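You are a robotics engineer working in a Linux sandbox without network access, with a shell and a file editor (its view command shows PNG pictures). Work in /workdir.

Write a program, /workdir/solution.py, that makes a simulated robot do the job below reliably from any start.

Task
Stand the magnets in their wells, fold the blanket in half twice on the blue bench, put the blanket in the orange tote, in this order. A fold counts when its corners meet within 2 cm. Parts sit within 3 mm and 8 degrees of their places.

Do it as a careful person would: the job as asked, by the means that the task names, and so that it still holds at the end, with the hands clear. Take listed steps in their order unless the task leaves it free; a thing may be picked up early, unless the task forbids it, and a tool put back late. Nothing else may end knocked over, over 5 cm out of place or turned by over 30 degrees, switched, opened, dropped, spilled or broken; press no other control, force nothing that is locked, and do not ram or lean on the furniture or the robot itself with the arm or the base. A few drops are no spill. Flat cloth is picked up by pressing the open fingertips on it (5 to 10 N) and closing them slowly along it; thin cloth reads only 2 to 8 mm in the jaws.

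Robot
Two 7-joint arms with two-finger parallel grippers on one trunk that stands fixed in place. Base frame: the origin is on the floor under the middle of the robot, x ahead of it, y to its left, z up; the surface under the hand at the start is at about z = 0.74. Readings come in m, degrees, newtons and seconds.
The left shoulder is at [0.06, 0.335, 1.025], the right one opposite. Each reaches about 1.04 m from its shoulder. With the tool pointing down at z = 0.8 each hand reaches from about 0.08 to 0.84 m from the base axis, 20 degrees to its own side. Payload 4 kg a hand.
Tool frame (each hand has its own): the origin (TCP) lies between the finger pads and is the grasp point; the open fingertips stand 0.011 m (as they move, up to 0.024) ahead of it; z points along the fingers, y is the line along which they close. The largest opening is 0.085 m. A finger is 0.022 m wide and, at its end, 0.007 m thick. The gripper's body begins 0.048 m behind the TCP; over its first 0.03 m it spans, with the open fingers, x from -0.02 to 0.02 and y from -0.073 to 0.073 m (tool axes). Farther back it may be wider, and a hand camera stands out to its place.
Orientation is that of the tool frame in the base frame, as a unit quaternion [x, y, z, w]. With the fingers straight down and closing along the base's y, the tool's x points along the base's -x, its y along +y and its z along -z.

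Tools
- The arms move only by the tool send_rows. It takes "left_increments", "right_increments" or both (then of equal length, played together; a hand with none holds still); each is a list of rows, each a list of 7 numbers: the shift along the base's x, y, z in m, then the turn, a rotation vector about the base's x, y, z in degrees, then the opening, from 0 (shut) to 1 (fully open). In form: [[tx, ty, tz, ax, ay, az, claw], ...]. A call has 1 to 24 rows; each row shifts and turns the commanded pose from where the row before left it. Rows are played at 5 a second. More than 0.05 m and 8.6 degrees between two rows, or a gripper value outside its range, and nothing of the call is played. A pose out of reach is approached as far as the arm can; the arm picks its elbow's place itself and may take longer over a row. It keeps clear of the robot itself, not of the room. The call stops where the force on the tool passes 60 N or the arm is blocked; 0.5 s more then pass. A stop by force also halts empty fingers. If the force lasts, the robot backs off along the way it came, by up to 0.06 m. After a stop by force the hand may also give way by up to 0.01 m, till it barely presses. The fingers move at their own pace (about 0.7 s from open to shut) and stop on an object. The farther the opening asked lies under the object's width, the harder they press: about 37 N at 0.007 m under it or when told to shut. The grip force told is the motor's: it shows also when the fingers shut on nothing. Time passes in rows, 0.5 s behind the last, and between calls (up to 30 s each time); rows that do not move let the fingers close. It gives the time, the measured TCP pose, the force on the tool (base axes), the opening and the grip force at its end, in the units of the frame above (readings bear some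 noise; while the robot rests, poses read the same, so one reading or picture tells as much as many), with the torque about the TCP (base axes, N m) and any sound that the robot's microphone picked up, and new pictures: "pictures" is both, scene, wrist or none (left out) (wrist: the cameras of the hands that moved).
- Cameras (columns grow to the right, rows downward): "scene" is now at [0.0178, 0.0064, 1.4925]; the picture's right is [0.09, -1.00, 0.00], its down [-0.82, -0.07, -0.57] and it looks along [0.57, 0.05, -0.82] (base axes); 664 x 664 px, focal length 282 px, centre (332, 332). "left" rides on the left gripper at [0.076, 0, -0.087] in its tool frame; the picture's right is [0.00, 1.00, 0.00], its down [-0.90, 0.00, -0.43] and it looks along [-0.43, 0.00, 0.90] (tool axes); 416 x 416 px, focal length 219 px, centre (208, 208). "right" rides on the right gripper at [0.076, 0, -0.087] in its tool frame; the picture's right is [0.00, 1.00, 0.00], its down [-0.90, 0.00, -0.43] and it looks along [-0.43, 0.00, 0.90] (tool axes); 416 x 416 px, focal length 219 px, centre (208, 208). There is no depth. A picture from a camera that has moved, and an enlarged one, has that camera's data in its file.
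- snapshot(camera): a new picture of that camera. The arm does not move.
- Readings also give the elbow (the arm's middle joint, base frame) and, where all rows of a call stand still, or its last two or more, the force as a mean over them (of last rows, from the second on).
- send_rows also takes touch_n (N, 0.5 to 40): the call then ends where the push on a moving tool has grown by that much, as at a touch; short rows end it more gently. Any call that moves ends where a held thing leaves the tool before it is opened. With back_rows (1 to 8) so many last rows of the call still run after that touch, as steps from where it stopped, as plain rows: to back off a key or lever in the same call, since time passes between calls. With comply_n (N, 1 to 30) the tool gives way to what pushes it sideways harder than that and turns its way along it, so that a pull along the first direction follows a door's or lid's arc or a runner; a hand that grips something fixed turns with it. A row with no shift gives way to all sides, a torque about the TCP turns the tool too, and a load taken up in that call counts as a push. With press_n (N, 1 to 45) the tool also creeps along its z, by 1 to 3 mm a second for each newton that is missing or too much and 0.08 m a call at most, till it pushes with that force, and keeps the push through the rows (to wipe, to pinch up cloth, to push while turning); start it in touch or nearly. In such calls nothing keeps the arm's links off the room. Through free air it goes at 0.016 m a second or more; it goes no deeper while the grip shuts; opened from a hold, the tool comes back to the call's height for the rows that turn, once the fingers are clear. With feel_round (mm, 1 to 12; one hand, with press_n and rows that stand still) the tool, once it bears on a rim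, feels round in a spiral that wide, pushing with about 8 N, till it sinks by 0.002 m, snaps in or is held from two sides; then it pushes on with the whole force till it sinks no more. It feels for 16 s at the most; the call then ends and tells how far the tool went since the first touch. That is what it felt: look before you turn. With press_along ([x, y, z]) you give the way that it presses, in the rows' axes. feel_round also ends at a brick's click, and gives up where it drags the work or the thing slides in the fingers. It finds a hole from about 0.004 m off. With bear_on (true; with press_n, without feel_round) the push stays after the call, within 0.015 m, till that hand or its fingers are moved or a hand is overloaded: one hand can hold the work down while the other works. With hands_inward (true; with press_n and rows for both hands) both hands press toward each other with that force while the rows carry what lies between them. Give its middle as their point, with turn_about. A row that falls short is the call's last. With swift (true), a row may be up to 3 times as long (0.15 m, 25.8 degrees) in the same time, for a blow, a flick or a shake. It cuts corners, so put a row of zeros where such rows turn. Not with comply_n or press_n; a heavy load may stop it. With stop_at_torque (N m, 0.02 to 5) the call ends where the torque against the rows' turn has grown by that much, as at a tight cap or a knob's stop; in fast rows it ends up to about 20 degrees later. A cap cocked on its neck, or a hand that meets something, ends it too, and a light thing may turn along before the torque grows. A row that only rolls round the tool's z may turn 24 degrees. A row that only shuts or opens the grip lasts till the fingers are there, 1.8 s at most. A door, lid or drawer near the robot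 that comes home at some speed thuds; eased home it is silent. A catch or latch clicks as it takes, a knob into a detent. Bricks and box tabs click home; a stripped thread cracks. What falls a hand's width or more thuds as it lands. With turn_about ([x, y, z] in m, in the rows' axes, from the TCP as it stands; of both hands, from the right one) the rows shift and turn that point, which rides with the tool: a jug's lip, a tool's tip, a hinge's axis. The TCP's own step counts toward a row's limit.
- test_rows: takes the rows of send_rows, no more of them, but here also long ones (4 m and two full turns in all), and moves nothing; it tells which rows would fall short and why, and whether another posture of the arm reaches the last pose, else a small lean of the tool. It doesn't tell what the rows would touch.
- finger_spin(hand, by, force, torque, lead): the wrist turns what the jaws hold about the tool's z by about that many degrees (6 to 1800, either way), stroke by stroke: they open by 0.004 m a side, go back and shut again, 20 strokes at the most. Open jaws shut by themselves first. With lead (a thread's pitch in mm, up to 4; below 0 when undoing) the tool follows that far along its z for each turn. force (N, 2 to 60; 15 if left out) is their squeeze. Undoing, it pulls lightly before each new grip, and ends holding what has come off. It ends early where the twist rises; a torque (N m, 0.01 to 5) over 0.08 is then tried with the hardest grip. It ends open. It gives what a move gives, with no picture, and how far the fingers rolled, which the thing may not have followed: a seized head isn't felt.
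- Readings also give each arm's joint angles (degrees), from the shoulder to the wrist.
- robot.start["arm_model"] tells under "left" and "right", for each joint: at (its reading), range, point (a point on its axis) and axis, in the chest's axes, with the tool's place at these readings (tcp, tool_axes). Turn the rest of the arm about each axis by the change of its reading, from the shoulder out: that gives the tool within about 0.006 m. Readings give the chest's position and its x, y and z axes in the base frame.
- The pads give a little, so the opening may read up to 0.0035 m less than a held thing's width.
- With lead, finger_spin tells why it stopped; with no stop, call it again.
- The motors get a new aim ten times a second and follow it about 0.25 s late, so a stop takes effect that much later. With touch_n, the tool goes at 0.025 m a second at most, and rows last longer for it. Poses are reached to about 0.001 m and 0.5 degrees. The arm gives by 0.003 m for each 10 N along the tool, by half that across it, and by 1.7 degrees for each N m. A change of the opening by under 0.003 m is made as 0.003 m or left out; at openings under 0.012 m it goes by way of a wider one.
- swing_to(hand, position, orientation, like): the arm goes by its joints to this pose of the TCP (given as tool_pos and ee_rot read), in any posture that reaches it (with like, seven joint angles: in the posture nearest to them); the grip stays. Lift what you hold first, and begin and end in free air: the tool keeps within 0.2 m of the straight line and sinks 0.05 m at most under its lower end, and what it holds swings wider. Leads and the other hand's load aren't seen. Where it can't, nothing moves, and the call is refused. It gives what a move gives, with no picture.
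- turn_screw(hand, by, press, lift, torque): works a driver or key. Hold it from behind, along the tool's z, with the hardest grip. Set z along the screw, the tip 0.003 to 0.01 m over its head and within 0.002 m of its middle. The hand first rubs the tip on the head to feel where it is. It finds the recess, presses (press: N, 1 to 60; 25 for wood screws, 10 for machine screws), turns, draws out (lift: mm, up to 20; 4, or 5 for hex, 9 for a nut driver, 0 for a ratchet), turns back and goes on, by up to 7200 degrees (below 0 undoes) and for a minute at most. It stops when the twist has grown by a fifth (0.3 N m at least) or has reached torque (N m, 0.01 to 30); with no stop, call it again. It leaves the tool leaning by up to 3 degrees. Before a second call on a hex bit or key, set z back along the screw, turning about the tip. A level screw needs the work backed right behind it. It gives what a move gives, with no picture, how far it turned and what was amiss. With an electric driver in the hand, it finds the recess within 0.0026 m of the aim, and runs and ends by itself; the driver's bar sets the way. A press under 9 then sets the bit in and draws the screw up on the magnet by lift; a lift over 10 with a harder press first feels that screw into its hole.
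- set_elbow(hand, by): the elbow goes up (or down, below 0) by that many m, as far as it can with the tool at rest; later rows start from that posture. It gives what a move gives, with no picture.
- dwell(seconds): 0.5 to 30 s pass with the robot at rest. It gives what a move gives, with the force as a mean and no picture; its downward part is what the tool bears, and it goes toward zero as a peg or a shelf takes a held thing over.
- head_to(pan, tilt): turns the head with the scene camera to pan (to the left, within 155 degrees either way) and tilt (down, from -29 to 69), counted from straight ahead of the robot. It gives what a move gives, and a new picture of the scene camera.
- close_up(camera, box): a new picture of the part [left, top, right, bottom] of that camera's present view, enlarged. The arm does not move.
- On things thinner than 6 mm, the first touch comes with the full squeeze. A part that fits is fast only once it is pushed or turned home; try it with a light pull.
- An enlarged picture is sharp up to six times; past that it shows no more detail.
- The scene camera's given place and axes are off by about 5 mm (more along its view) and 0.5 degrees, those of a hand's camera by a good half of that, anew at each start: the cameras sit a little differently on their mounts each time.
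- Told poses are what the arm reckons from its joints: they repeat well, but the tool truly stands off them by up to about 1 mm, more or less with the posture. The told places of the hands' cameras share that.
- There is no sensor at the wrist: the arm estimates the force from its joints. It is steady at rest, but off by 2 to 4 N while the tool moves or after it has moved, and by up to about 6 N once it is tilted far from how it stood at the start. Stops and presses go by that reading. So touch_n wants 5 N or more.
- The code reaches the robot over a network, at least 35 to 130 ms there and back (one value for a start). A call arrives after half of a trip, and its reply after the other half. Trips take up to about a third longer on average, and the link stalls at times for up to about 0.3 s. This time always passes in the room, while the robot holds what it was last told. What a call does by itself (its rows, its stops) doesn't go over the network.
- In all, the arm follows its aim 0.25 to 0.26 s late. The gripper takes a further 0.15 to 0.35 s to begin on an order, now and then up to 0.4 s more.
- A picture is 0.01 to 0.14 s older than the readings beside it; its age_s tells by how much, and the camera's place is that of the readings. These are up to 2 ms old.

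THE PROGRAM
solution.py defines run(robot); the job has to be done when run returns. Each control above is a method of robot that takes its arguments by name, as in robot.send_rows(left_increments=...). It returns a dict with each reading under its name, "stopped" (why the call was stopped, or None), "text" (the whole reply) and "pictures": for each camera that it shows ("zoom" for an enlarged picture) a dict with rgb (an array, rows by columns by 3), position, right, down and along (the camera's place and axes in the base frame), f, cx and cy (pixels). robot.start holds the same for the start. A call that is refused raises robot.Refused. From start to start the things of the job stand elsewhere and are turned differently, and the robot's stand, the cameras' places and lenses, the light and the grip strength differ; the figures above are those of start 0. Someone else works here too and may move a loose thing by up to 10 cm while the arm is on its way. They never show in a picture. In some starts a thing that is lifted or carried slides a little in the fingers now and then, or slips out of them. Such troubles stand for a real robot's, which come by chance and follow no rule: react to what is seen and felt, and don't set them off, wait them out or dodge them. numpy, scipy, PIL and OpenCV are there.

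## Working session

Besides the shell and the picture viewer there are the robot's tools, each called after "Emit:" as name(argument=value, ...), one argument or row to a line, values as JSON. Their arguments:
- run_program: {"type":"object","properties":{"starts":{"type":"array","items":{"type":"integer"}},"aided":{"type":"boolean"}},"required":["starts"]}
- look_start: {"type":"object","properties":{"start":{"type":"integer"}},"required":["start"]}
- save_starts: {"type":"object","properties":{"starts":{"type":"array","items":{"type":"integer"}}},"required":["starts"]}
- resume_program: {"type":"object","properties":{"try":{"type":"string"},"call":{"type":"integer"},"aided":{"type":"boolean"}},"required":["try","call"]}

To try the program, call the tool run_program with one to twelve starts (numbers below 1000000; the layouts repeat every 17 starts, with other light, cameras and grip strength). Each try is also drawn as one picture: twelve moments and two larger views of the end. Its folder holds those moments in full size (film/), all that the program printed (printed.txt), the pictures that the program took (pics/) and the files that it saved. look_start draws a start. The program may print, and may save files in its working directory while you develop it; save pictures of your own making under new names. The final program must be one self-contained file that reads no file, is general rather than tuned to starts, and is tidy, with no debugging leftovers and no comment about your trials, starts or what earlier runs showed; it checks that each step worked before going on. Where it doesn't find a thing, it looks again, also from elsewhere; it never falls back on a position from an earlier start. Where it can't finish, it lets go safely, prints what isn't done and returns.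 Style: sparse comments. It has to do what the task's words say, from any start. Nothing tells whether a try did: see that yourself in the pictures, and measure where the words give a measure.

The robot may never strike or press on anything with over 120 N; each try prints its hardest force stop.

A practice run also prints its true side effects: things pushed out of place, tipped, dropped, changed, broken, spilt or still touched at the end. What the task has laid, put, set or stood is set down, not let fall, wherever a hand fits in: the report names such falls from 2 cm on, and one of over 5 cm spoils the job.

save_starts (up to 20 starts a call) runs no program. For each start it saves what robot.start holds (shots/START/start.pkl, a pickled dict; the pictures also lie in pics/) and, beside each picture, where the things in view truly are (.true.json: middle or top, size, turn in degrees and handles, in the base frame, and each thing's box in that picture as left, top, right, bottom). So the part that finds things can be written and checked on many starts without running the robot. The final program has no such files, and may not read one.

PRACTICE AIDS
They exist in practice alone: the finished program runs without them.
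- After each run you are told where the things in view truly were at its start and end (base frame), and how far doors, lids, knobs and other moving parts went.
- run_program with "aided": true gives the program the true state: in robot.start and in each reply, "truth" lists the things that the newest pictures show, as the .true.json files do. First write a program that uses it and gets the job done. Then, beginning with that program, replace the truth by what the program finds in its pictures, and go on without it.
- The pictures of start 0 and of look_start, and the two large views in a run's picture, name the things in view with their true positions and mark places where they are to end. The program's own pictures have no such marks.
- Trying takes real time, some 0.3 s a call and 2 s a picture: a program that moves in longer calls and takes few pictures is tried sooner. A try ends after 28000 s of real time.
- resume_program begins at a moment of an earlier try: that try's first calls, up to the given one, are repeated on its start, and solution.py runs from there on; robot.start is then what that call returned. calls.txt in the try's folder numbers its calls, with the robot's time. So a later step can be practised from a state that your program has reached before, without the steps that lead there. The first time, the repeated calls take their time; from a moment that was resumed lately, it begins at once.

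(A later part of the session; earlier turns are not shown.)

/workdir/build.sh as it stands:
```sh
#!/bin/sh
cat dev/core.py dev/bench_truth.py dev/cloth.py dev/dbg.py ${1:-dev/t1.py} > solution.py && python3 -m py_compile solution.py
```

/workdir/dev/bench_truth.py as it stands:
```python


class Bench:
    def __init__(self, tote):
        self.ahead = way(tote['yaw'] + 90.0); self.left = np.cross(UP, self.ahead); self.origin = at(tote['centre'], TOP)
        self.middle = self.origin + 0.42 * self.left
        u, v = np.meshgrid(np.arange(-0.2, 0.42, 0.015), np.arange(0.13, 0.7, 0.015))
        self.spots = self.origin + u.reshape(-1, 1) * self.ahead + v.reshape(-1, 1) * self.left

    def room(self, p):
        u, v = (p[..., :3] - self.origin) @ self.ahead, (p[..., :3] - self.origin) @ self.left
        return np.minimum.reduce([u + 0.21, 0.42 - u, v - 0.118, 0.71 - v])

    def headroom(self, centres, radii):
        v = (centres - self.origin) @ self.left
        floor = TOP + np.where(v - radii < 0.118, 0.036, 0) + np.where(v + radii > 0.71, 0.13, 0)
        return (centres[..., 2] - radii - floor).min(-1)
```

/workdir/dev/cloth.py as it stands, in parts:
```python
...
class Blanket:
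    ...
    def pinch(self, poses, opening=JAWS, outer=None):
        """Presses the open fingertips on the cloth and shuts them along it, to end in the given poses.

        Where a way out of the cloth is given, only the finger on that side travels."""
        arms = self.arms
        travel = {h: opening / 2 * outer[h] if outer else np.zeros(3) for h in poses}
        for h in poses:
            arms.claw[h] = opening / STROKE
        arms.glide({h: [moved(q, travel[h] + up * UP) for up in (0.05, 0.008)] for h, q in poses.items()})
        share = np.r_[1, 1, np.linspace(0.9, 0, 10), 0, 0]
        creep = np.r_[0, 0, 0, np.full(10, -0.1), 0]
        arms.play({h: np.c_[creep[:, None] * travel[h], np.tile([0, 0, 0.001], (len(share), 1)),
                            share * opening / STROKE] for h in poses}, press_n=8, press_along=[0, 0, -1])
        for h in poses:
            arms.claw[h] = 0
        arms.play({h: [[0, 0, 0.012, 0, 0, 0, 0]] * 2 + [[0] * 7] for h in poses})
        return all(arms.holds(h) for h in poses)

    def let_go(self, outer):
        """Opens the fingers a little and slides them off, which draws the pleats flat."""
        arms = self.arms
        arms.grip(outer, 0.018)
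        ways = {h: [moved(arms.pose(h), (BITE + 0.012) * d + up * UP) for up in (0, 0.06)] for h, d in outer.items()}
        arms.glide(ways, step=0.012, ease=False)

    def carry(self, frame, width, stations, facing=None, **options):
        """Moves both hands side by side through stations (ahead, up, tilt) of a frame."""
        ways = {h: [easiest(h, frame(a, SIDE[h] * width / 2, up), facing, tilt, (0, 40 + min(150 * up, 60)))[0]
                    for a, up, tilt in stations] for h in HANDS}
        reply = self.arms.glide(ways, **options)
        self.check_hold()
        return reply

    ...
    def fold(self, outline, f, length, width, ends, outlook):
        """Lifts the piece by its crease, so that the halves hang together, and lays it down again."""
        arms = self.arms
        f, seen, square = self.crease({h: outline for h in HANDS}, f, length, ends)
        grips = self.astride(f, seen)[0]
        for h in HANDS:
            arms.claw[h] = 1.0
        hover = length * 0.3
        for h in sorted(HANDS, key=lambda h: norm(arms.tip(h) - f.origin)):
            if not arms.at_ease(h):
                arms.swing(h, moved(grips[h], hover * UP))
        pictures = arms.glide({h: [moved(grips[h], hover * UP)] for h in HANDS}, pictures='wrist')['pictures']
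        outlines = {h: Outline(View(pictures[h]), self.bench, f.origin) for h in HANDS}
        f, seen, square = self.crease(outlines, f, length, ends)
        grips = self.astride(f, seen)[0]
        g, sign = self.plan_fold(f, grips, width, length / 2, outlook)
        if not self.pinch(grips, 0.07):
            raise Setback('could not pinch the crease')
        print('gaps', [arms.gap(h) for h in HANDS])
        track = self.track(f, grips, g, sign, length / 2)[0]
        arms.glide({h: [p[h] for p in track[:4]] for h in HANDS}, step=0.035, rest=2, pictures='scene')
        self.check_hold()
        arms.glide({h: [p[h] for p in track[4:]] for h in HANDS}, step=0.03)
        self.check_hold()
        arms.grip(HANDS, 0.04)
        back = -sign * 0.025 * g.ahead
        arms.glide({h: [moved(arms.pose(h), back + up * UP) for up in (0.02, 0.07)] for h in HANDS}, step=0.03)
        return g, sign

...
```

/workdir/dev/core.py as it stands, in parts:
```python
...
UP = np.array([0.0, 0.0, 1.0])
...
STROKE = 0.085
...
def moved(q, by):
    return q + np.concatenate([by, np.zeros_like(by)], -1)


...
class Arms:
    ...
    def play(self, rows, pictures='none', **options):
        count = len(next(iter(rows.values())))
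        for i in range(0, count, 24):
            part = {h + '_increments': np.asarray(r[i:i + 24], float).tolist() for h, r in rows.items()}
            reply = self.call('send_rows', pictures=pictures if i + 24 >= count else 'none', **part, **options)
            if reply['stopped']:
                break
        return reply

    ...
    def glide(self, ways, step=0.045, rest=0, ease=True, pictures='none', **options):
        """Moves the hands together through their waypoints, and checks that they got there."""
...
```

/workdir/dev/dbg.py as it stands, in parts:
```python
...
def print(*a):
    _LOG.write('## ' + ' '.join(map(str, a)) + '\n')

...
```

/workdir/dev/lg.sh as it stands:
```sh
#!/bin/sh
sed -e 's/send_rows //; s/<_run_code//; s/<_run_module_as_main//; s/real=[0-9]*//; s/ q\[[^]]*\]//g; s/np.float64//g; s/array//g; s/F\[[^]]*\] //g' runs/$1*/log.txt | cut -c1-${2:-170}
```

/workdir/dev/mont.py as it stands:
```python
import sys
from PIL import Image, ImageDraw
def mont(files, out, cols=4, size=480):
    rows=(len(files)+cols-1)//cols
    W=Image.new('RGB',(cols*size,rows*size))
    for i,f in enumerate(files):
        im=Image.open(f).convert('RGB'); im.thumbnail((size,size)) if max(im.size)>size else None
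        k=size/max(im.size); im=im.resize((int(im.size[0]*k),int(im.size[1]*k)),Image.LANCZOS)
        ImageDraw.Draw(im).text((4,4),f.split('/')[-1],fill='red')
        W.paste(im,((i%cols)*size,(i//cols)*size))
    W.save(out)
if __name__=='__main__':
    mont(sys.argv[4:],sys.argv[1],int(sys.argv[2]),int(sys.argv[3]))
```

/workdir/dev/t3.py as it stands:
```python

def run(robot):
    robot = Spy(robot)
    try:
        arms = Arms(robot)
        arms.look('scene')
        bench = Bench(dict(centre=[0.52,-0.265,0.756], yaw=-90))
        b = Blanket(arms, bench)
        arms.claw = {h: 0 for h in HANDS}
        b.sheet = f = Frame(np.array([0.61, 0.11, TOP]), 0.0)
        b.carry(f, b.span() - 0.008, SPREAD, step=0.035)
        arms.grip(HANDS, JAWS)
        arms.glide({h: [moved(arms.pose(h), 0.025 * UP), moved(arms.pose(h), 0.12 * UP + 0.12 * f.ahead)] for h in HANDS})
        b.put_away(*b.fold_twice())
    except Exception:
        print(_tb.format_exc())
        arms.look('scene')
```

```bash
cd /workdir; sed -e 's/send_rows //; s/<_run_code//; s/<_run_module_as_main//; s/real=[0-9]*//; s/ q\[[^]]*\]//g' runs/019*/log.txt | cut -c1-200 | tail -n +12
```

```text
[6] swing_to swing t=246.1   | r [ 0.63 -0.04  0.86] F[0.5, 0.9, -1.0] gap 0.0575 g0.2
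[7] _run_code t=249.5   | l [0.629 0.26  0.86 ] F[-0.2, 0.3, 0.2] gap 0.0585 g0.0
[8] trial t=251.4   | l [0.566 0.292 0.744] F[0.1, -0.5, 0.9] gap 0.0853 g0.1 | r [ 0.591 -0.013  0.744] F[0.2, 0.6, 3.6] gap 0.0853 g0.1
[9] trial t=252.4   | l [0.566 0.292 0.737] F[0.9, 0.7, 0.8] gap 0.0853 g0.0 | r [ 0.591 -0.013  0.741] F[-0.4, 0.0, 4.3] gap 0.0853 g0.0
[10] trial t=258.9   | l [0.568 0.291 0.742] F[1.2, -1.1, 7.6] gap 0.0031 g31.1 | r [ 0.593 -0.013  0.746] F[-0.3, -0.6, 6.2] gap 0.0024 g31.2
     c [[0.795, -0.023, 0.741], [0.768, 0.334, 0.744], [0.49, 0.273, 0.765], [0.459, -0.044, 0.761]] open 0.75 top 0.768
[11] trial t=260.1   | l [0.566 0.291 0.761] F[0.5, -0.8, -0.6] gap 0.0031 g30.5 | r [ 0.591 -0.013  0.766] F[-0.6, -0.6, 0.4] gap 0.0024 g30.9
     c [[0.793, -0.022, 0.741], [0.764, 0.334, 0.744], [0.49, 0.273, 0.765], [0.457, -0.042, 0.762]] open 0.75 top 0.777
## TRIAL 0.085 8 0 (0, 25) 10 left [0.03  0.033] right [0.032 0.037] gaps [0.0031, 0.0024] dt 6.5
[12] trial t=260.8   | l [0.566 0.292 0.752] F[0.8, -0.3, 1.7] gap 0.0031 g30.1 | r [ 0.591 -0.013  0.752] F[-0.8, -1.0, 1.6] gap 0.0024 g30.4
     c [[0.792, -0.022, 0.741], [0.764, 0.334, 0.744], [0.488, 0.276, 0.764], [0.456, -0.041, 0.761]] open 0.75 top 0.769
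[13] grip<trial t=263.5   | l [0.566 0.292 0.752] F[0.7, -0.3, 1.8] gap 0.0853 g0.0 | r [ 0.591 -0.013  0.752] F[-0.3, 0.8, 0.3] gap 0.0853 g0.0
     c [[0.792, -0.022, 0.741], [0.764, 0.334, 0.744], [0.488, 0.275, 0.765], [0.452, -0.041, 0.76]] open 0.75 top 0.768
[14] trial t=264.2   | l [0.566 0.292 0.79 ] F[1.9, 0.2, 0.7] gap 0.0853 g0.1 | r [ 0.591 -0.013  0.79 ] F[-1.4, 0.5, 1.6] gap 0.0853 g0.0
[15] trial t=265.8   | l [0.531 0.29  0.743] F[0.8, 0.5, 0.0] gap 0.0853 g0.0 | r [ 0.555 -0.015  0.743] F[-0.3, 1.7, 1.6] gap 0.0853 g0.1
     c [[0.792, -0.022, 0.741], [0.764, 0.334, 0.744], [0.488, 0.275, 0.755], [0.452, -0.041, 0.76]] open 0.75 top 0.768
[16] trial t=266.7   | l [0.532 0.29  0.737] F[0.8, 0.2, 0.7] gap 0.0853 g0.0 | r [ 0.555 -0.015  0.74 ] F[1.2, 0.6, 2.4] gap 0.0853 g0.0
     c [[0.792, -0.022, 0.741], [0.764, 0.334, 0.744], [0.488, 0.275, 0.748], [0.452, -0.041, 0.76]] open 0.75 top 0.768
[17] trial t=270.9   | l [0.534 0.29  0.743] F[1.7, 0.2, 8.0] gap 0.0044 g30.5 | r [ 0.555 -0.015  0.746] F[-0.9, -0.2, 6.2] gap 0.0051 g19.8
     c [[0.761, -0.026, 0.741], [0.732, 0.331, 0.744], [0.52, 0.29, 0.748], [0.47, -0.035, 0.759]] open 0.64 top 0.768
[18] trial t=272.0   | l [0.532 0.291 0.761] F[0.1, 0.4, -2.3] gap 0.0044 g31.3 | r [ 0.555 -0.015  0.768] F[0.1, 0.1, 0.4] gap 0.0051 g20.6
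     c [[0.758, -0.025, 0.741], [0.731, 0.332, 0.744], [0.521, 0.287, 0.763], [0.475, -0.034, 0.759]] open 0.63 top 0.782
## TRIAL 0.085 8 0.001 (0, 25) 10 left [0.032 0.033] right [0.031 0.018] gaps [0.0044, 0.0051] dt 4.2
[19] trial t=272.8   | l [0.532 0.289 0.753] F[0.4, -0.6, -0.2] gap 0.0044 g30.9 | r [ 0.557 -0.014  0.752] F[0.8, 1.0, 0.4] gap 0.0051 g20.2
     c [[0.758, -0.025, 0.741], [0.731, 0.332, 0.744], [0.52, 0.286, 0.757], [0.472, -0.034, 0.76]] open 0.63 top 0.77
[20] grip<trial t=274.5   | l [0.532 0.289 0.752] F[0.8, -0.4, -0.8] gap 0.0853 g0.0 | r [ 0.556 -0.015  0.751] F[-0.4, 1.0, 0.5] gap 0.0853 g0.1
     c [[0.759, -0.025, 0.741], [0.731, 0.332, 0.744], [0.481, 0.283, 0.77], [0.469, -0.035, 0.758]] open 0.65 top 0.772
[21] trial t=275.4   | l [0.532 0.29  0.791] F[0.8, 0.8, -1.1] gap 0.0853 g0.0 | r [ 0.556 -0.014  0.791] F[-0.2, 1.1, 1.1] gap 0.0853 g0.1
     c [[0.759, -0.025, 0.741], [0.731, 0.332, 0.744], [0.493, 0.288, 0.765], [0.469, -0.035, 0.758]] open 0.64 top 0.77
[22] trial t=276.9   | l [0.499 0.288 0.744] F[-0.1, -0.5, 2.2] gap 0.0853 g0.1 | r [ 0.522 -0.018  0.742] F[-0.2, 0.6, 3.0] gap 0.0853 g0.1
     c [[0.759, -0.025, 0.741], [0.731, 0.332, 0.744], [0.494, 0.29, 0.763], [0.469, -0.033, 0.75]] open 0.64 top 0.77
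[23] trial t=277.9   | l [0.498 0.288 0.743] F[-0.1, -0.5, 2.0] gap 0.0853 g0.0 | r [ 0.522 -0.018  0.742] F[0.6, 0.8, 1.7] gap 0.0853 g0.1
     c [[0.759, -0.025, 0.741], [0.731, 0.332, 0.744], [0.493, 0.291, 0.763], [0.469, -0.033, 0.749]] open 0.64 top 0.77
[24] trial t=289.4   | l [0.499 0.288 0.746] F[-0.1, 0.5, 4.3] gap 0.0065 g18.0 | r [ 0.522 -0.018  0.747] F[-0.1, 0.3, 3.4] gap 0.0024 g28.6
     c [[0.714, -0.033, 0.741], [0.705, 0.325, 0.744], [0.496, 0.3, 0.753], [0.459, -0.023, 0.752]] open 0.56 top 0.773
[25] trial t=290.6   | l [0.498 0.288 0.768] F[0.5, -0.3, -2.1] gap 0.0065 g17.8 | r [ 0.523 -0.018  0.77 ] F[0.0, -0.2, -0.2] gap 0.0024 g27.9
     c [[0.714, -0.033, 0.741], [0.705, 0.325, 0.744], [0.495, 0.3, 0.776], [0.463, -0.022, 0.752]] open 0.56 top 0.795
## TRIAL 0.085 4 0 (0, 25) 10 left [0.026 0.004] right [ 0.045 -0.009] gaps [0.0065, 0.0024] dt 11.5
[26] trial t=291.3   | l [0.499 0.288 0.752] F[-0.3, -0.6, 0.6] gap 0.0065 g17.8 | r [ 0.523 -0.017  0.752] F[-0.3, 0.0, 3.4] gap 0.0024 g27.9
     c [[0.714, -0.032, 0.741], [0.705, 0.325, 0.744], [0.496, 0.3, 0.76], [0.46, -0.023, 0.752]] open 0.56 top 0.777
[27] grip<trial t=293.3   | l [0.499 0.288 0.752] F[-0.5, -0.8, 0.5] gap 0.0853 g0.1 | r [ 0.523 -0.017  0.752] F[0.9, 0.8, 2.0] gap 0.0847 g0.0
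     c [[0.714, -0.032, 0.741], [0.707, 0.325, 0.744], [0.491, 0.307, 0.749], [0.458, -0.025, 0.752]] open 0.58 top 0.772
[28] trial t=294.0   | l [0.498 0.287 0.791] F[0.6, -0.2, -1.1] gap 0.0853 g0.0 | r [ 0.522 -0.017  0.79 ] F[-0.2, 1.8, 0.4] gap 0.0847 g0.1
[29] trial t=296.2   | l [0.472 0.295 0.743] F[1.7, -1.3, 1.8] gap 0.0853 g0.0 | r [ 0.479 -0.012  0.743] F[-1.8, 1.2, 1.9] gap 0.0847 g0.0
     c [[0.714, -0.032, 0.741], [0.707, 0.325, 0.744], [0.491, 0.307, 0.749], [0.459, -0.025, 0.752]] open 0.58 top 0.772
[30] trial t=297.1   | l [0.472 0.295 0.739] F[2.0, -1.1, 2.1] gap 0.0853 g0.1 | r [ 0.478 -0.011  0.74 ] F[-0.4, -0.4, 0.9] gap 0.0847 g0.0
     c [[0.714, -0.032, 0.741], [0.707, 0.325, 0.744], [0.491, 0.307, 0.749], [0.457, -0.025, 0.754]] open 0.58 top 0.772
[31] trial t=306.1   | l [0.474 0.295 0.747] F[0.8, -1.0, 8.0] gap 0.0075 g28.7 | r [ 0.481 -0.009  0.743] F[-0.5, -0.1, 7.8] gap 0.0068 g10.5
     c [[0.731, -0.01, 0.741], [0.673, 0.343, 0.744], [0.471, 0.292, 0.78], [0.479, -0.021, 0.759]] open 0.53 top 0.78
[32] trial t=307.2   | l [0.473 0.295 0.768] F[1.3, -1.5, -1.4] gap 0.0075 g29.2 | r [ 0.479 -0.011  0.76 ] F[-1.9, -1.6, -2.3] gap 0.0061 g7.7
     c [[0.731, -0.01, 0.741], [0.673, 0.343, 0.744], [0.469, 0.292, 0.802], [0.477, -0.023, 0.776]] open 0.53 top 0.802
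## TRIAL 0.085 8 0 (25, 0) 4 left [ 0.034 -0.02 ] right [-0.017  0.022] gaps [0.0075, 0.0061] dt 9.0
[33] trial t=308.0   | l [0.472 0.295 0.751] F[1.3, -2.1, 0.9] gap 0.0075 g28.9 | r [ 0.479 -0.011  0.752] F[-3.5, -0.1, 1.9] gap 0.0061 g8.3
     c [[0.731, -0.01, 0.741], [0.673, 0.343, 0.744], [0.468, 0.292, 0.785], [0.477, -0.023, 0.768]] open 0.53 top 0.785
[34] grip<trial t=309.8   | l [0.472 0.295 0.752] F[0.4, -1.4, 0.1] gap 0.0847 g0.1 | r [ 0.479 -0.011  0.752] F[-3.4, 0.1, 0.7] gap 0.0853 g0.0
     c [[0.731, -0.01, 0.741], [0.673, 0.343, 0.744], [0.477, 0.3, 0.768], [0.458, -0.024, 0.76]] open 0.57 top 0.773
[35] trial t=310.5   | l [0.473 0.296 0.791] F[0.7, -0.3, -0.8] gap 0.0847 g0.0 | r [ 0.479 -0.011  0.79 ] F[-0.3, 0.9, -0.6] gap 0.0853 g0.1
[36] trial t=312.1   | l [0.445 0.279 0.744] F[0.3, 0.7, 2.1] gap 0.0847 g0.0 | r [ 0.493 -0.022  0.744] F[-2.0, -0.4, 0.8] gap 0.0853 g0.0
     c [[0.731, -0.01, 0.741], [0.673, 0.343, 0.744], [0.478, 0.3, 0.763], [0.458, -0.024, 0.76]] open 0.57 top 0.773
[37] trial t=313.0   | l [0.446 0.278 0.74 ] F[-0.1, 0.6, 5.6] gap 0.0853 g1.2 | r [ 0.494 -0.023  0.735] F[-1.7, -1.0, 2.1] gap 0.0853 g0.1
     c [[0.731, -0.01, 0.741], [0.673, 0.343, 0.744], [0.479, 0.301, 0.762], [0.458, -0.024, 0.76]] open 0.57 top 0.773
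[38] trial t=338.4   | l [0.447 0.279 0.751] F[1.8, 0.4, 12.0] gap 0.0071 g28.0 | r [ 0.497 -0.02   0.742] F[1.1, -0.1, 10.7] gap 0.0085 g9.7
     c [[0.69, -0.013, 0.741], [0.627, 0.338, 0.744], [0.447, 0.295, 0.78], [0.493, -0.019, 0.756]] open 0.47 top 0.782
[39] trial t=339.5   | l [0.444 0.278 0.771] F[1.7, -0.3, -0.6] gap 0.0061 g24.5 | r [ 0.494 -0.023  0.759] F[-0.9, 0.8, 0.9] gap 0.0068 g4.9
     c [[0.686, -0.015, 0.741], [0.622, 0.337, 0.744], [0.444, 0.293, 0.8], [0.491, -0.022, 0.772]] open 0.47 top 0.8
## TRIAL 0.085 12 0 (25, 0) 10 left [ 0.046 -0.033] right [0.041 0.035] gaps [0.0061, 0.0068] dt 25.4
[40] trial t=340.5   | l [0.447 0.279 0.753] F[0.9, -1.4, 5.1] gap 0.0061 g24.1 | r [ 0.495 -0.022  0.753] F[-1.9, 0.4, 2.5] gap 0.0068 g5.3
     c [[0.686, -0.015, 0.741], [0.622, 0.337, 0.744], [0.446, 0.295, 0.783], [0.493, -0.022, 0.766]] open 0.46 top 0.791
[41] grip<trial t=342.2   | l [0.446 0.28  0.751] F[1.2, -0.7, 0.3] gap 0.0853 g0.0 | r [ 0.495 -0.022  0.752] F[-1.7, -0.6, 2.5] gap 0.0847 g0.1
     c [[0.687, -0.015, 0.741], [0.625, 0.336, 0.744], [0.444, 0.305, 0.77], [0.459, -0.025, 0.759]] open 0.51 top 0.781
[42] trial t=343.0   | l [0.445 0.279 0.791] F[0.7, 0.1, -1.0] gap 0.0853 g0.1 | r [ 0.495 -0.023  0.789] F[-1.1, -0.8, 0.2] gap 0.0847 g0.1
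     c [[0.688, -0.014, 0.741], [0.625, 0.336, 0.744], [0.444, 0.305, 0.77], [0.456, -0.026, 0.759]] open 0.51 top 0.773
[43] snapshot look t=None  scene
```

```bash
cd /workdir; python3 - <<'EOF'
s=open('dev/cloth.py').read()
a=s.index("        arms.glide({h: [moved(q, travel[h] + up * UP)"); b=s.index("        for h in poses:\n            arms.claw[h] = 0\n")
s=s[:a]+'''        low = 0.01 - 0.012 * (opening / STROKE) ** 2
        arms.glide({h: [moved(q, travel[h] + up * UP) for up in (0.05, low)] for h, q in poses.items()})
        share = np.r_[1, 1, 1, 1, np.linspace(0.9, 0, 10), 0]
        creep = np.r_[0, 0, 0, 0, 0, np.full(10, -0.1)]
        arms.play({h: np.c_[creep[:, None] * travel[h], np.zeros((len(share), 3)), share * opening / STROKE]
                   for h in poses}, press_n=8, press_along=[0, 0, -1])
'''+s[b:]
a=s.index("    def let_go(self, outer):"); b=s.index("    def carry(")
s=s[:a]+s[b:]
s=s.replace("self.pinch(grips, 0.07)","self.pinch(grips, STROKE)")
open('dev/cloth.py','w').write(s)
EOF
grep -n "np.tile(\[0, 0, 0.001\]" dev/cloth_old.py; ./build.sh dev/t3.py
```

```text
157:        arms.play({h: np.c_[creep[:, None] * travel[h], np.tile([0, 0, 0.001], (len(share), 1)),
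```

Emit:
resume_program(
  try="007_start1",
  call=73,
  aided=true,
)

```text
start 1: the program ran to its end; ended at 287 s after 19 calls; force stops 0; side effects: none; picture: runs/020_start1/film.png
truly, at the start (base frame, m): magnet middle [0.575, -0.422, 0.757], turned 58.0 degrees; magnet middle [0.352, -0.42, 0.757], turned 84.0 degrees; magnet middle [0.464, -0.437, 0.757], turned -59.0 degrees; magnet middle [0.646, -0.451, 0.757], turned -143.0 degrees; magnet middle [0.78, -0.303, 0.757], turned -150.0 degrees; blanket middle [0.621, 0.149, 0.76], its own corners [[0.463, 0.176, 0.741], [0.582, 0.106, 0.741], [0.682, 0.225, 0.746], [0.626, 0.102, 0.741]], 23% lying open; blue bench top [0.625, 0.234, 0.74], turned 90.0 degrees; orange tote top [0.548, -0.265, 0.744], turned -90.0 degrees; spool washer middle [0.56, -0.585, 0.745], turned -90.0 degrees; small wire spool middle [0.45, -0.628, 0.769], turned -90.0 degrees; tote middle [0.52, -0.265, 0.756], turned -90.0 degrees; brake disc middle [0.56, -0.66, 0.745], turned -90.0 degrees; brake spring middle [0.61, -0.725, 0.75], turned -90.0 degrees; wing nut middle [0.61, -0.795, 0.75], turned -90.0 degrees
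truly, at the end (base frame, m): magnet middle [0.575, -0.422, 0.757], turned 58.0 degrees; magnet middle [0.352, -0.42, 0.757], turned 84.0 degrees; magnet middle [0.464, -0.437, 0.757], turned -59.0 degrees; magnet middle [0.646, -0.451, 0.757], turned -143.0 degrees; magnet middle [0.78, -0.303, 0.757], turned -150.0 degrees; blanket middle [0.562, 0.124, 0.743], its own corners [[0.461, -0.057, 0.741], [0.445, 0.301, 0.741], [0.435, 0.286, 0.742], [0.47, -0.061, 0.743]], 48% lying open; blue bench top [0.625, 0.234, 0.74], turned 90.0 degrees; orange tote top [0.548, -0.265, 0.744], turned -90.0 degrees; tote middle [0.52, -0.265, 0.756], turned -90.0 degrees; firebrick liner middle [0.64, 0.474, 0.803], turned -90.0 degrees; flue top middle [0.5, 0.497, 0.75], turned -90.0 degrees; fire grate middle [0.38, 0.5, 0.752], turned 0.0 degrees; firebrick liner middle [0.64, 0.526, 0.803], turned -90.0 degrees; liner comb middle [0.64, 0.5, 0.752], turned -90.0 degrees
```

```bash
cd /workdir; sh dev/lg.sh 020 200 | tail -n +12; ls runs/020_start1/pics/*.png | xargs -n1 basename | tr '\n' ' '
```

```text
[6] swing_to swing<stand_back<inspect t=242.2   | r [ 0.556 -0.276  1.06 ] gap 0.0581 g0.1
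[7] view_from<survey<inspect t=244.6  left | l [0.661 0.119 1.04 ] gap 0.0853 g0.1
## crease [(([0.811, 0.313]), True), (([ 0.818, -0.039]), True)] 0.35147740381774223
[8] fold<fold_twice t=248.2  right+left | l [0.576 0.285 0.881] gap 0.0853 g0.1 | r [ 0.582 -0.019  0.881] gap 0.0853 g0.1
## crease [(([0.807, 0.311]), True), (([ 0.814, -0.037]), True)] 0.34813258122480295
## fold 0.3391080611571964
[9] pinch<fold<fold_twice t=254.4   | l [0.573 0.283 0.738] gap 0.0853 g0.0 | r [ 0.578 -0.018  0.738] gap 0.0853 g0.1
[10] pinch<fold<fold_twice t=266.4   | l [0.575 0.282 0.743] gap 0.0037 g24.6 | r [ 0.581 -0.016  0.743] gap 0.0051 g3.8
     c [[0.782, -0.047, 0.741], [0.773, 0.311, 0.744], [0.494, 0.269, 0.76], [0.468, -0.05, 0.75]] open 0.73 top 0.773
[11] pinch<fold<fold_twice t=268.0   | l [0.573 0.283 0.762] gap 0.0037 g24.6 | r [ 0.578 -0.018  0.76 ] gap 0.0024 g30.5
     c [[0.778, -0.047, 0.741], [0.772, 0.31, 0.744], [0.497, 0.268, 0.761], [0.465, -0.049, 0.75]] open 0.71 top 0.782
## gaps [0.0037, 0.0024]
[12] fold<fold_twice t=272.0  scene | l [0.33  0.282 0.987] gap 0.0037 g25.2 | r [ 0.336 -0.019  0.987] gap 0.0024 g30.9
     c [[0.323, -0.054, 0.788], [0.332, 0.3, 0.783], [0.317, 0.285, 0.781], [0.298, -0.048, 0.801]] open 0.07 top 1.004
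[13] fold<fold_twice t=276.0   | l [0.641 0.288 0.752] gap 0.0037 g25.0 | r [ 0.646 -0.012  0.754] gap 0.0024 g30.6
     c [[0.461, -0.057, 0.741], [0.445, 0.301, 0.741], [0.436, 0.286, 0.742], [0.47, -0.061, 0.743]] open 0.44 top 0.779
[14] grip<fold<fold_twice t=277.7   | l [0.64  0.287 0.752] gap 0.0405 g0.1 | r [ 0.645 -0.012  0.752] gap 0.0405 g0.0
     c [[0.461, -0.057, 0.741], [0.445, 0.301, 0.741], [0.435, 0.286, 0.742], [0.47, -0.061, 0.743]] open 0.47 top 0.772
[15] fold<fold_twice t=279.5   | l [0.666 0.287 0.823] gap 0.0405 g0.1 | r [ 0.67  -0.012  0.822] gap 0.0405 g0.0
[16] swing_to swing<inspect<fold_twice t=285.2   | l [0.502 0.146 0.96 ] gap 0.0405 g0.2
[17] view_from<survey<inspect t=286.5  left | l [0.503 0.147 0.96 ] gap 0.0853 g0.1
## crease [(([ 0.674, -0.042]), True), (([0.663, 0.307]), True), (([ 0.466, -0.052]), False), (([0.449, 0.297]), False)] 0.21132783250598872
## Traceback (most recent call last):
  File "solution.py", line 205, in call
    reply = getattr(self.robot, name)(**arguments)
  File "solution.py", line 855, in f
    r = getattr(s.r, name)(**k); s.n += 1; s.note(r)
           ~~~~~~~~~~~~^^
Refused: it found no way there; nothing moved

The above exception was the direct cause of the following exception:

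Traceback (most recent call last):
  File "solution.py", line 885, in run
    b.put_away(*b.fold_twice())
                ~~~~~~~~~~~~^^
  File "solution.py", line 834, in fold_twice
    f, sign = self.fold(outline, Frame(f.origin, f.az + turn), SHORT, LONG / 2, [1, -1],
              ~~~~~~~~~^^^^^^^^^^^^^^^^^^^^^^^^^^^^^^^^^^^^^^^^^^^^^^^^^^^^^^^^^^^^^^^^^
  File "solution.py", line 782, in fold
    arms.swing(h, moved(grips[h], hover * UP))
    ~~~~~~~~~~^^^^^^^^^^^^^^^^^^^^^^^^^^^^^^^^
  File "solution.py", line 296, in swing
    self.call('swing_to', hand=hand, position=(q[:3] - turn.apply([0, 0, TIP])).tolist(),
    ~~~~~~~~~^^^^^^^^^^^^^^^^^^^^^^^^^^^^^^^^^^^^^^^^^^^^^^^^^^^^^^^^^^^^^^^^^^^^^^^^^^^^
  File "solution.py", line 207, in call
    raise Setback(f'{name} was refused: {refusal}') from refusal
<run_path>.Setback: swing_to was refused: it found no way there; nothing moved

[18] snapshot look t=None  scene
099_scene.png 100_scene.png 107_left.png 108_left.png 108_right.png 114_scene.png 119_left.png 122_scene.png 
```

```bash
cd /workdir; p=runs/020_start1/pics; python3 dev/mont.py v/m.png 3 520 $p/107_left.png $p/108_left.png $p/108_right.png $p/114_scene.png $p/119_left.png $p/122_scene.png; grep -E '^\[(1[0-7])\]' runs/020_start1/log.txt | sed -e 's/F\[[^]]*\] gap [0-9.]* g[0-9.]*//g' | cut -c1-220
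```

```text
[10] send_rows pinch<fold<fold_twice t=266.4 real=131  | l [0.575 0.282 0.743]  q[  3  47   8  93 -23  42 108] | r [ 0.581 -0.016  0.743]  q[ 17  55 -18  76   7  45  60]
[11] send_rows pinch<fold<fold_twice t=268.0 real=138  | l [0.573 0.283 0.762]  q[  4  45   8  92 -22  45 107] | r [ 0.578 -0.018  0.76 ]  q[ 17  54 -18  76   7  47  60]
[12] send_rows fold<fold_twice<_run_code t=272.0 real=156 scene | l [0.33  0.282 0.987]  q[  8  -3  10 117 -10  66  95] | r [ 0.336 -0.019  0.987]  q[ 21  14 -26 100  -1  61  45]
[13] send_rows fold<fold_twice<_run_code t=276.0 real=175  | l [0.641 0.288 0.752]  q[  3  53   9  77 -22  53 105] | r [ 0.646 -0.012  0.754]  q[ 12  62 -22  61   6  53  66]
[14] send_rows grip<fold<fold_twice t=277.7 real=182  | l [0.64  0.287 0.752]  q[  3  53   9  77 -22  53 105] | r [ 0.645 -0.012  0.752]  q[ 12  62 -22  62   6  53  66]
[15] send_rows fold<fold_twice<_run_code t=279.5 real=188  | l [0.666 0.287 0.823]  q[  3  50  10  67 -20  65 100] | r [ 0.67  -0.012  0.822]  q[ 13  60 -22  51   6  65  66]
[16] swing_to swing<inspect<fold_twice t=285.2 real=193  | l [0.502 0.146 0.96 ]  q[ 23  11   1 114  -1  31   2]
[17] send_rows view_from<survey<inspect t=286.5 real=195 left | l [0.503 0.147 0.96 ]  q[ 23  11   1 114  -1  31   2]
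```

View /workdir/v/m.png

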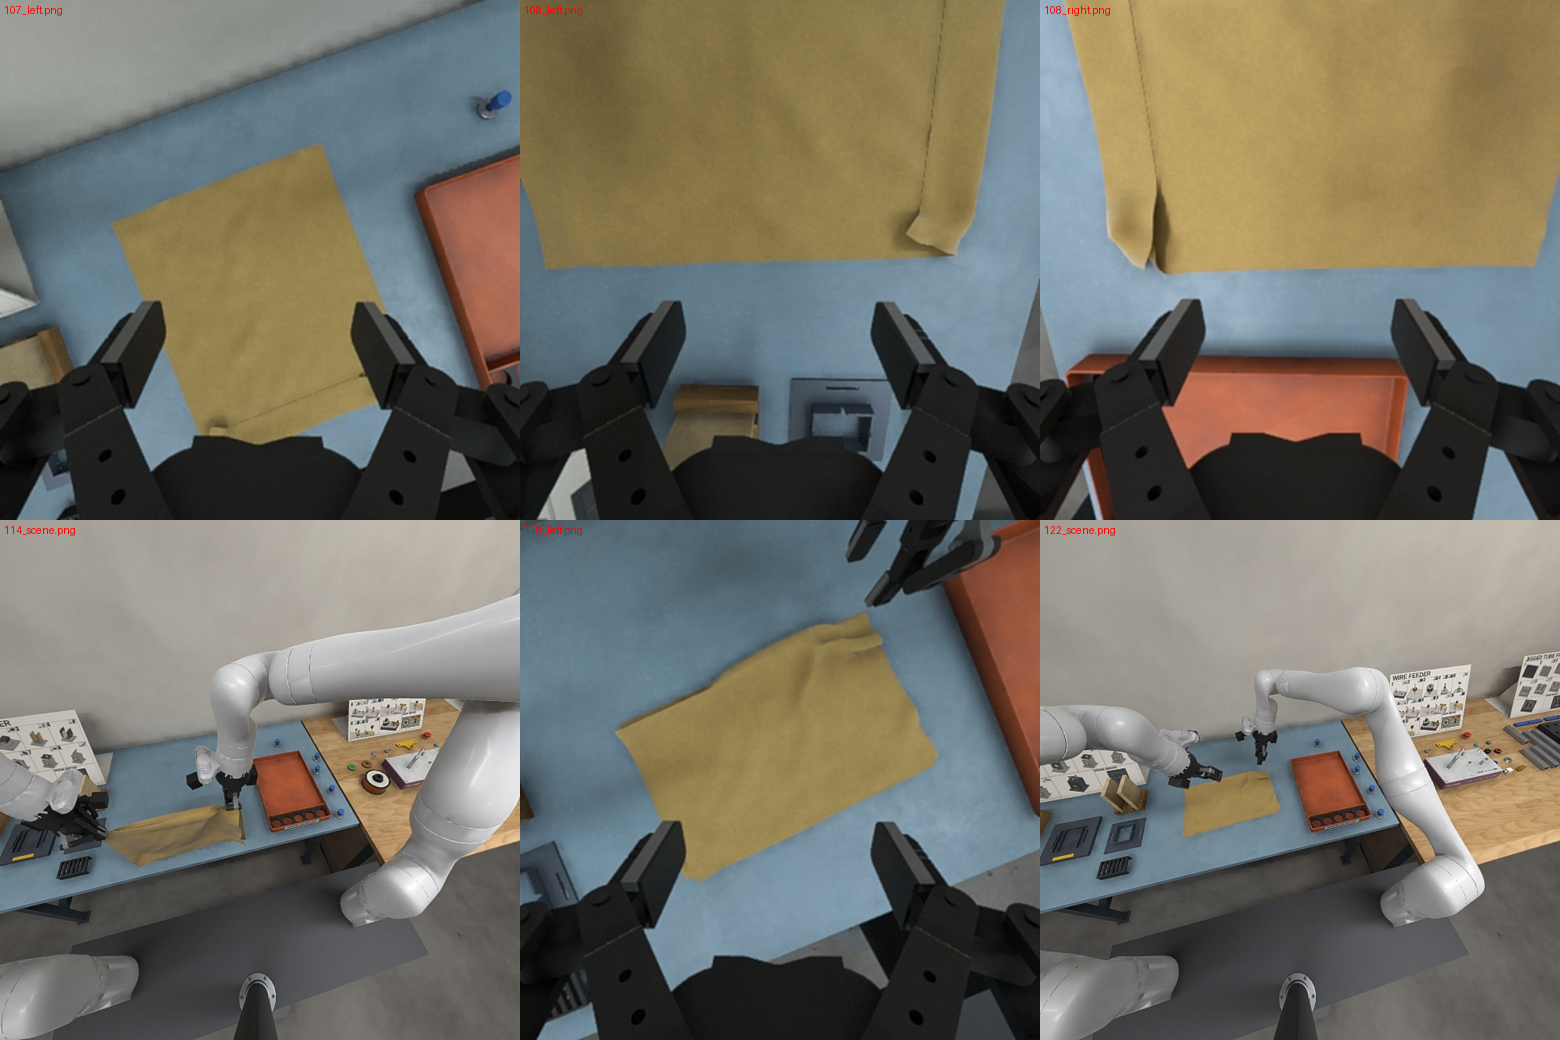

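```bash
cd /workdir; python3 - <<'EOF'
import pickle
s=pickle.load(open('shots/1/start.pkl','rb'))
for j in s['arm_model']['left']['joints'] if 'joints' in s['arm_model']['left'] else s['arm_model']['left'].items(): print(j)
EOF
sed -n '/^class Blanket/,/# From the heap/p' dev/cloth.py | head -5; grep -n "def " dev/cloth.py
```

```text
('at', [42.84, 25.63, -7.35, 86.69, 3.44, 67.86, 129.2])
('range', [[-175.0, 175.0], [-126.0, 126.0], [-175.0, 175.0], [2.0, 145.0], [-175.0, 175.0], [-117.0, 117.0], [-175.0, 175.0]])
('point', [[0.06, 0.33, -0.1284], [0.0637, 0.3339, 0.0], [0.1347, 0.2767, 0.1897], [0.1966, 0.2107, 0.3797], [0.3139, 0.057, 0.3016], [0.3759, -0.0191, 0.2618], [0.3758, -0.0193, 0.0943]])
('axis', [[0.0, 0.0, -1.0], [0.68, 0.7332, 0.0], [0.3172, -0.2942, 0.9016], [0.7589, 0.6488, -0.0553], [0.5861, -0.7176, -0.3763], [0.7746, 0.6325, 0.0002], [0.0005, -0.0003, -1.0]])
('slides', [False, False, False, False, False, False, False])
('tcp', [0.3759, -0.0193, -0.0477])
('tool_axes', [[-1.0, -0.0006, -0.0005], [-0.0006, 1.0, -0.0003], [0.0005, -0.0003, -1.0]])
class Blanket:
    def __init__(self, arms, bench):
        self.arms, self.bench = arms, bench
        self.plan_hanging()
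        self.plan_flaps()
15:    def __init__(self, origin, az):
19:    def __call__(self, ahead, left=0.0, up=0.0):
22:    def shifted(self, ahead, up=0.0):
25:    def __getitem__(self, index):
29:def trail(far, length):
39:    def __init__(self, view, bench, centre, radius=0.45, z=TOP + 0.002):
57:    def lobe(self, point, radius=0.04):
62:    def corner(self, toward):
81:    def __init__(self, arms, bench):
89:    def frames(self, footprint, az=None, swing=45):
100:    def plan_hanging(self):
119:    def plan_flaps(self):
128:    def plan_sheet(self):
137:    def hazard(self, poses):
142:    def astride(self, f, width):
152:    def track(self, start, grips, f, sign, half):
170:    def plan_fold(self, start, grips, width, half, outlook):
182:    def across(self, f):
188:    def rest_pose(self, hand):
192:    def check_hold(self, *hands):
196:    def eye(self, hand, centre, height, az=None):
201:    def survey(self, hand, centre, height=0.33, radius=0.45):
208:    def pinch(self, poses, opening=JAWS, outer=None):
227:    def carry(self, frame, width, stations, facing=None, **options):
235:    def span(self):
238:    def stretch(self, most):
249:    def take_any(self):
265:    def hoist(self, hand):
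271:    def hanging_mask(self, view):
278:    def level_with_eye(self, taker):
294:    def lowest_end(self, taker):
319:    def catch_lowest(self, taker):
335:    def level(self, taker, width):
348:    def leave_to(self, holder):
355:    def hold_diagonal(self, holder):
370:    def take_flap(self):
392:    def hold_short_edge(self, holder):
413:    def lay_out(self):
420:    def stand_back(self, hand):
428:    def inspect(self, centre, height):
438:    def crease(self, outlines, f, length, ends):
447:    def fold(self, outline, f, length, width, ends, outlook):
476:    def handle(self, f, hinge):
482:    def put_away(self, f, hinge):
502:    def fold_twice(self):
```

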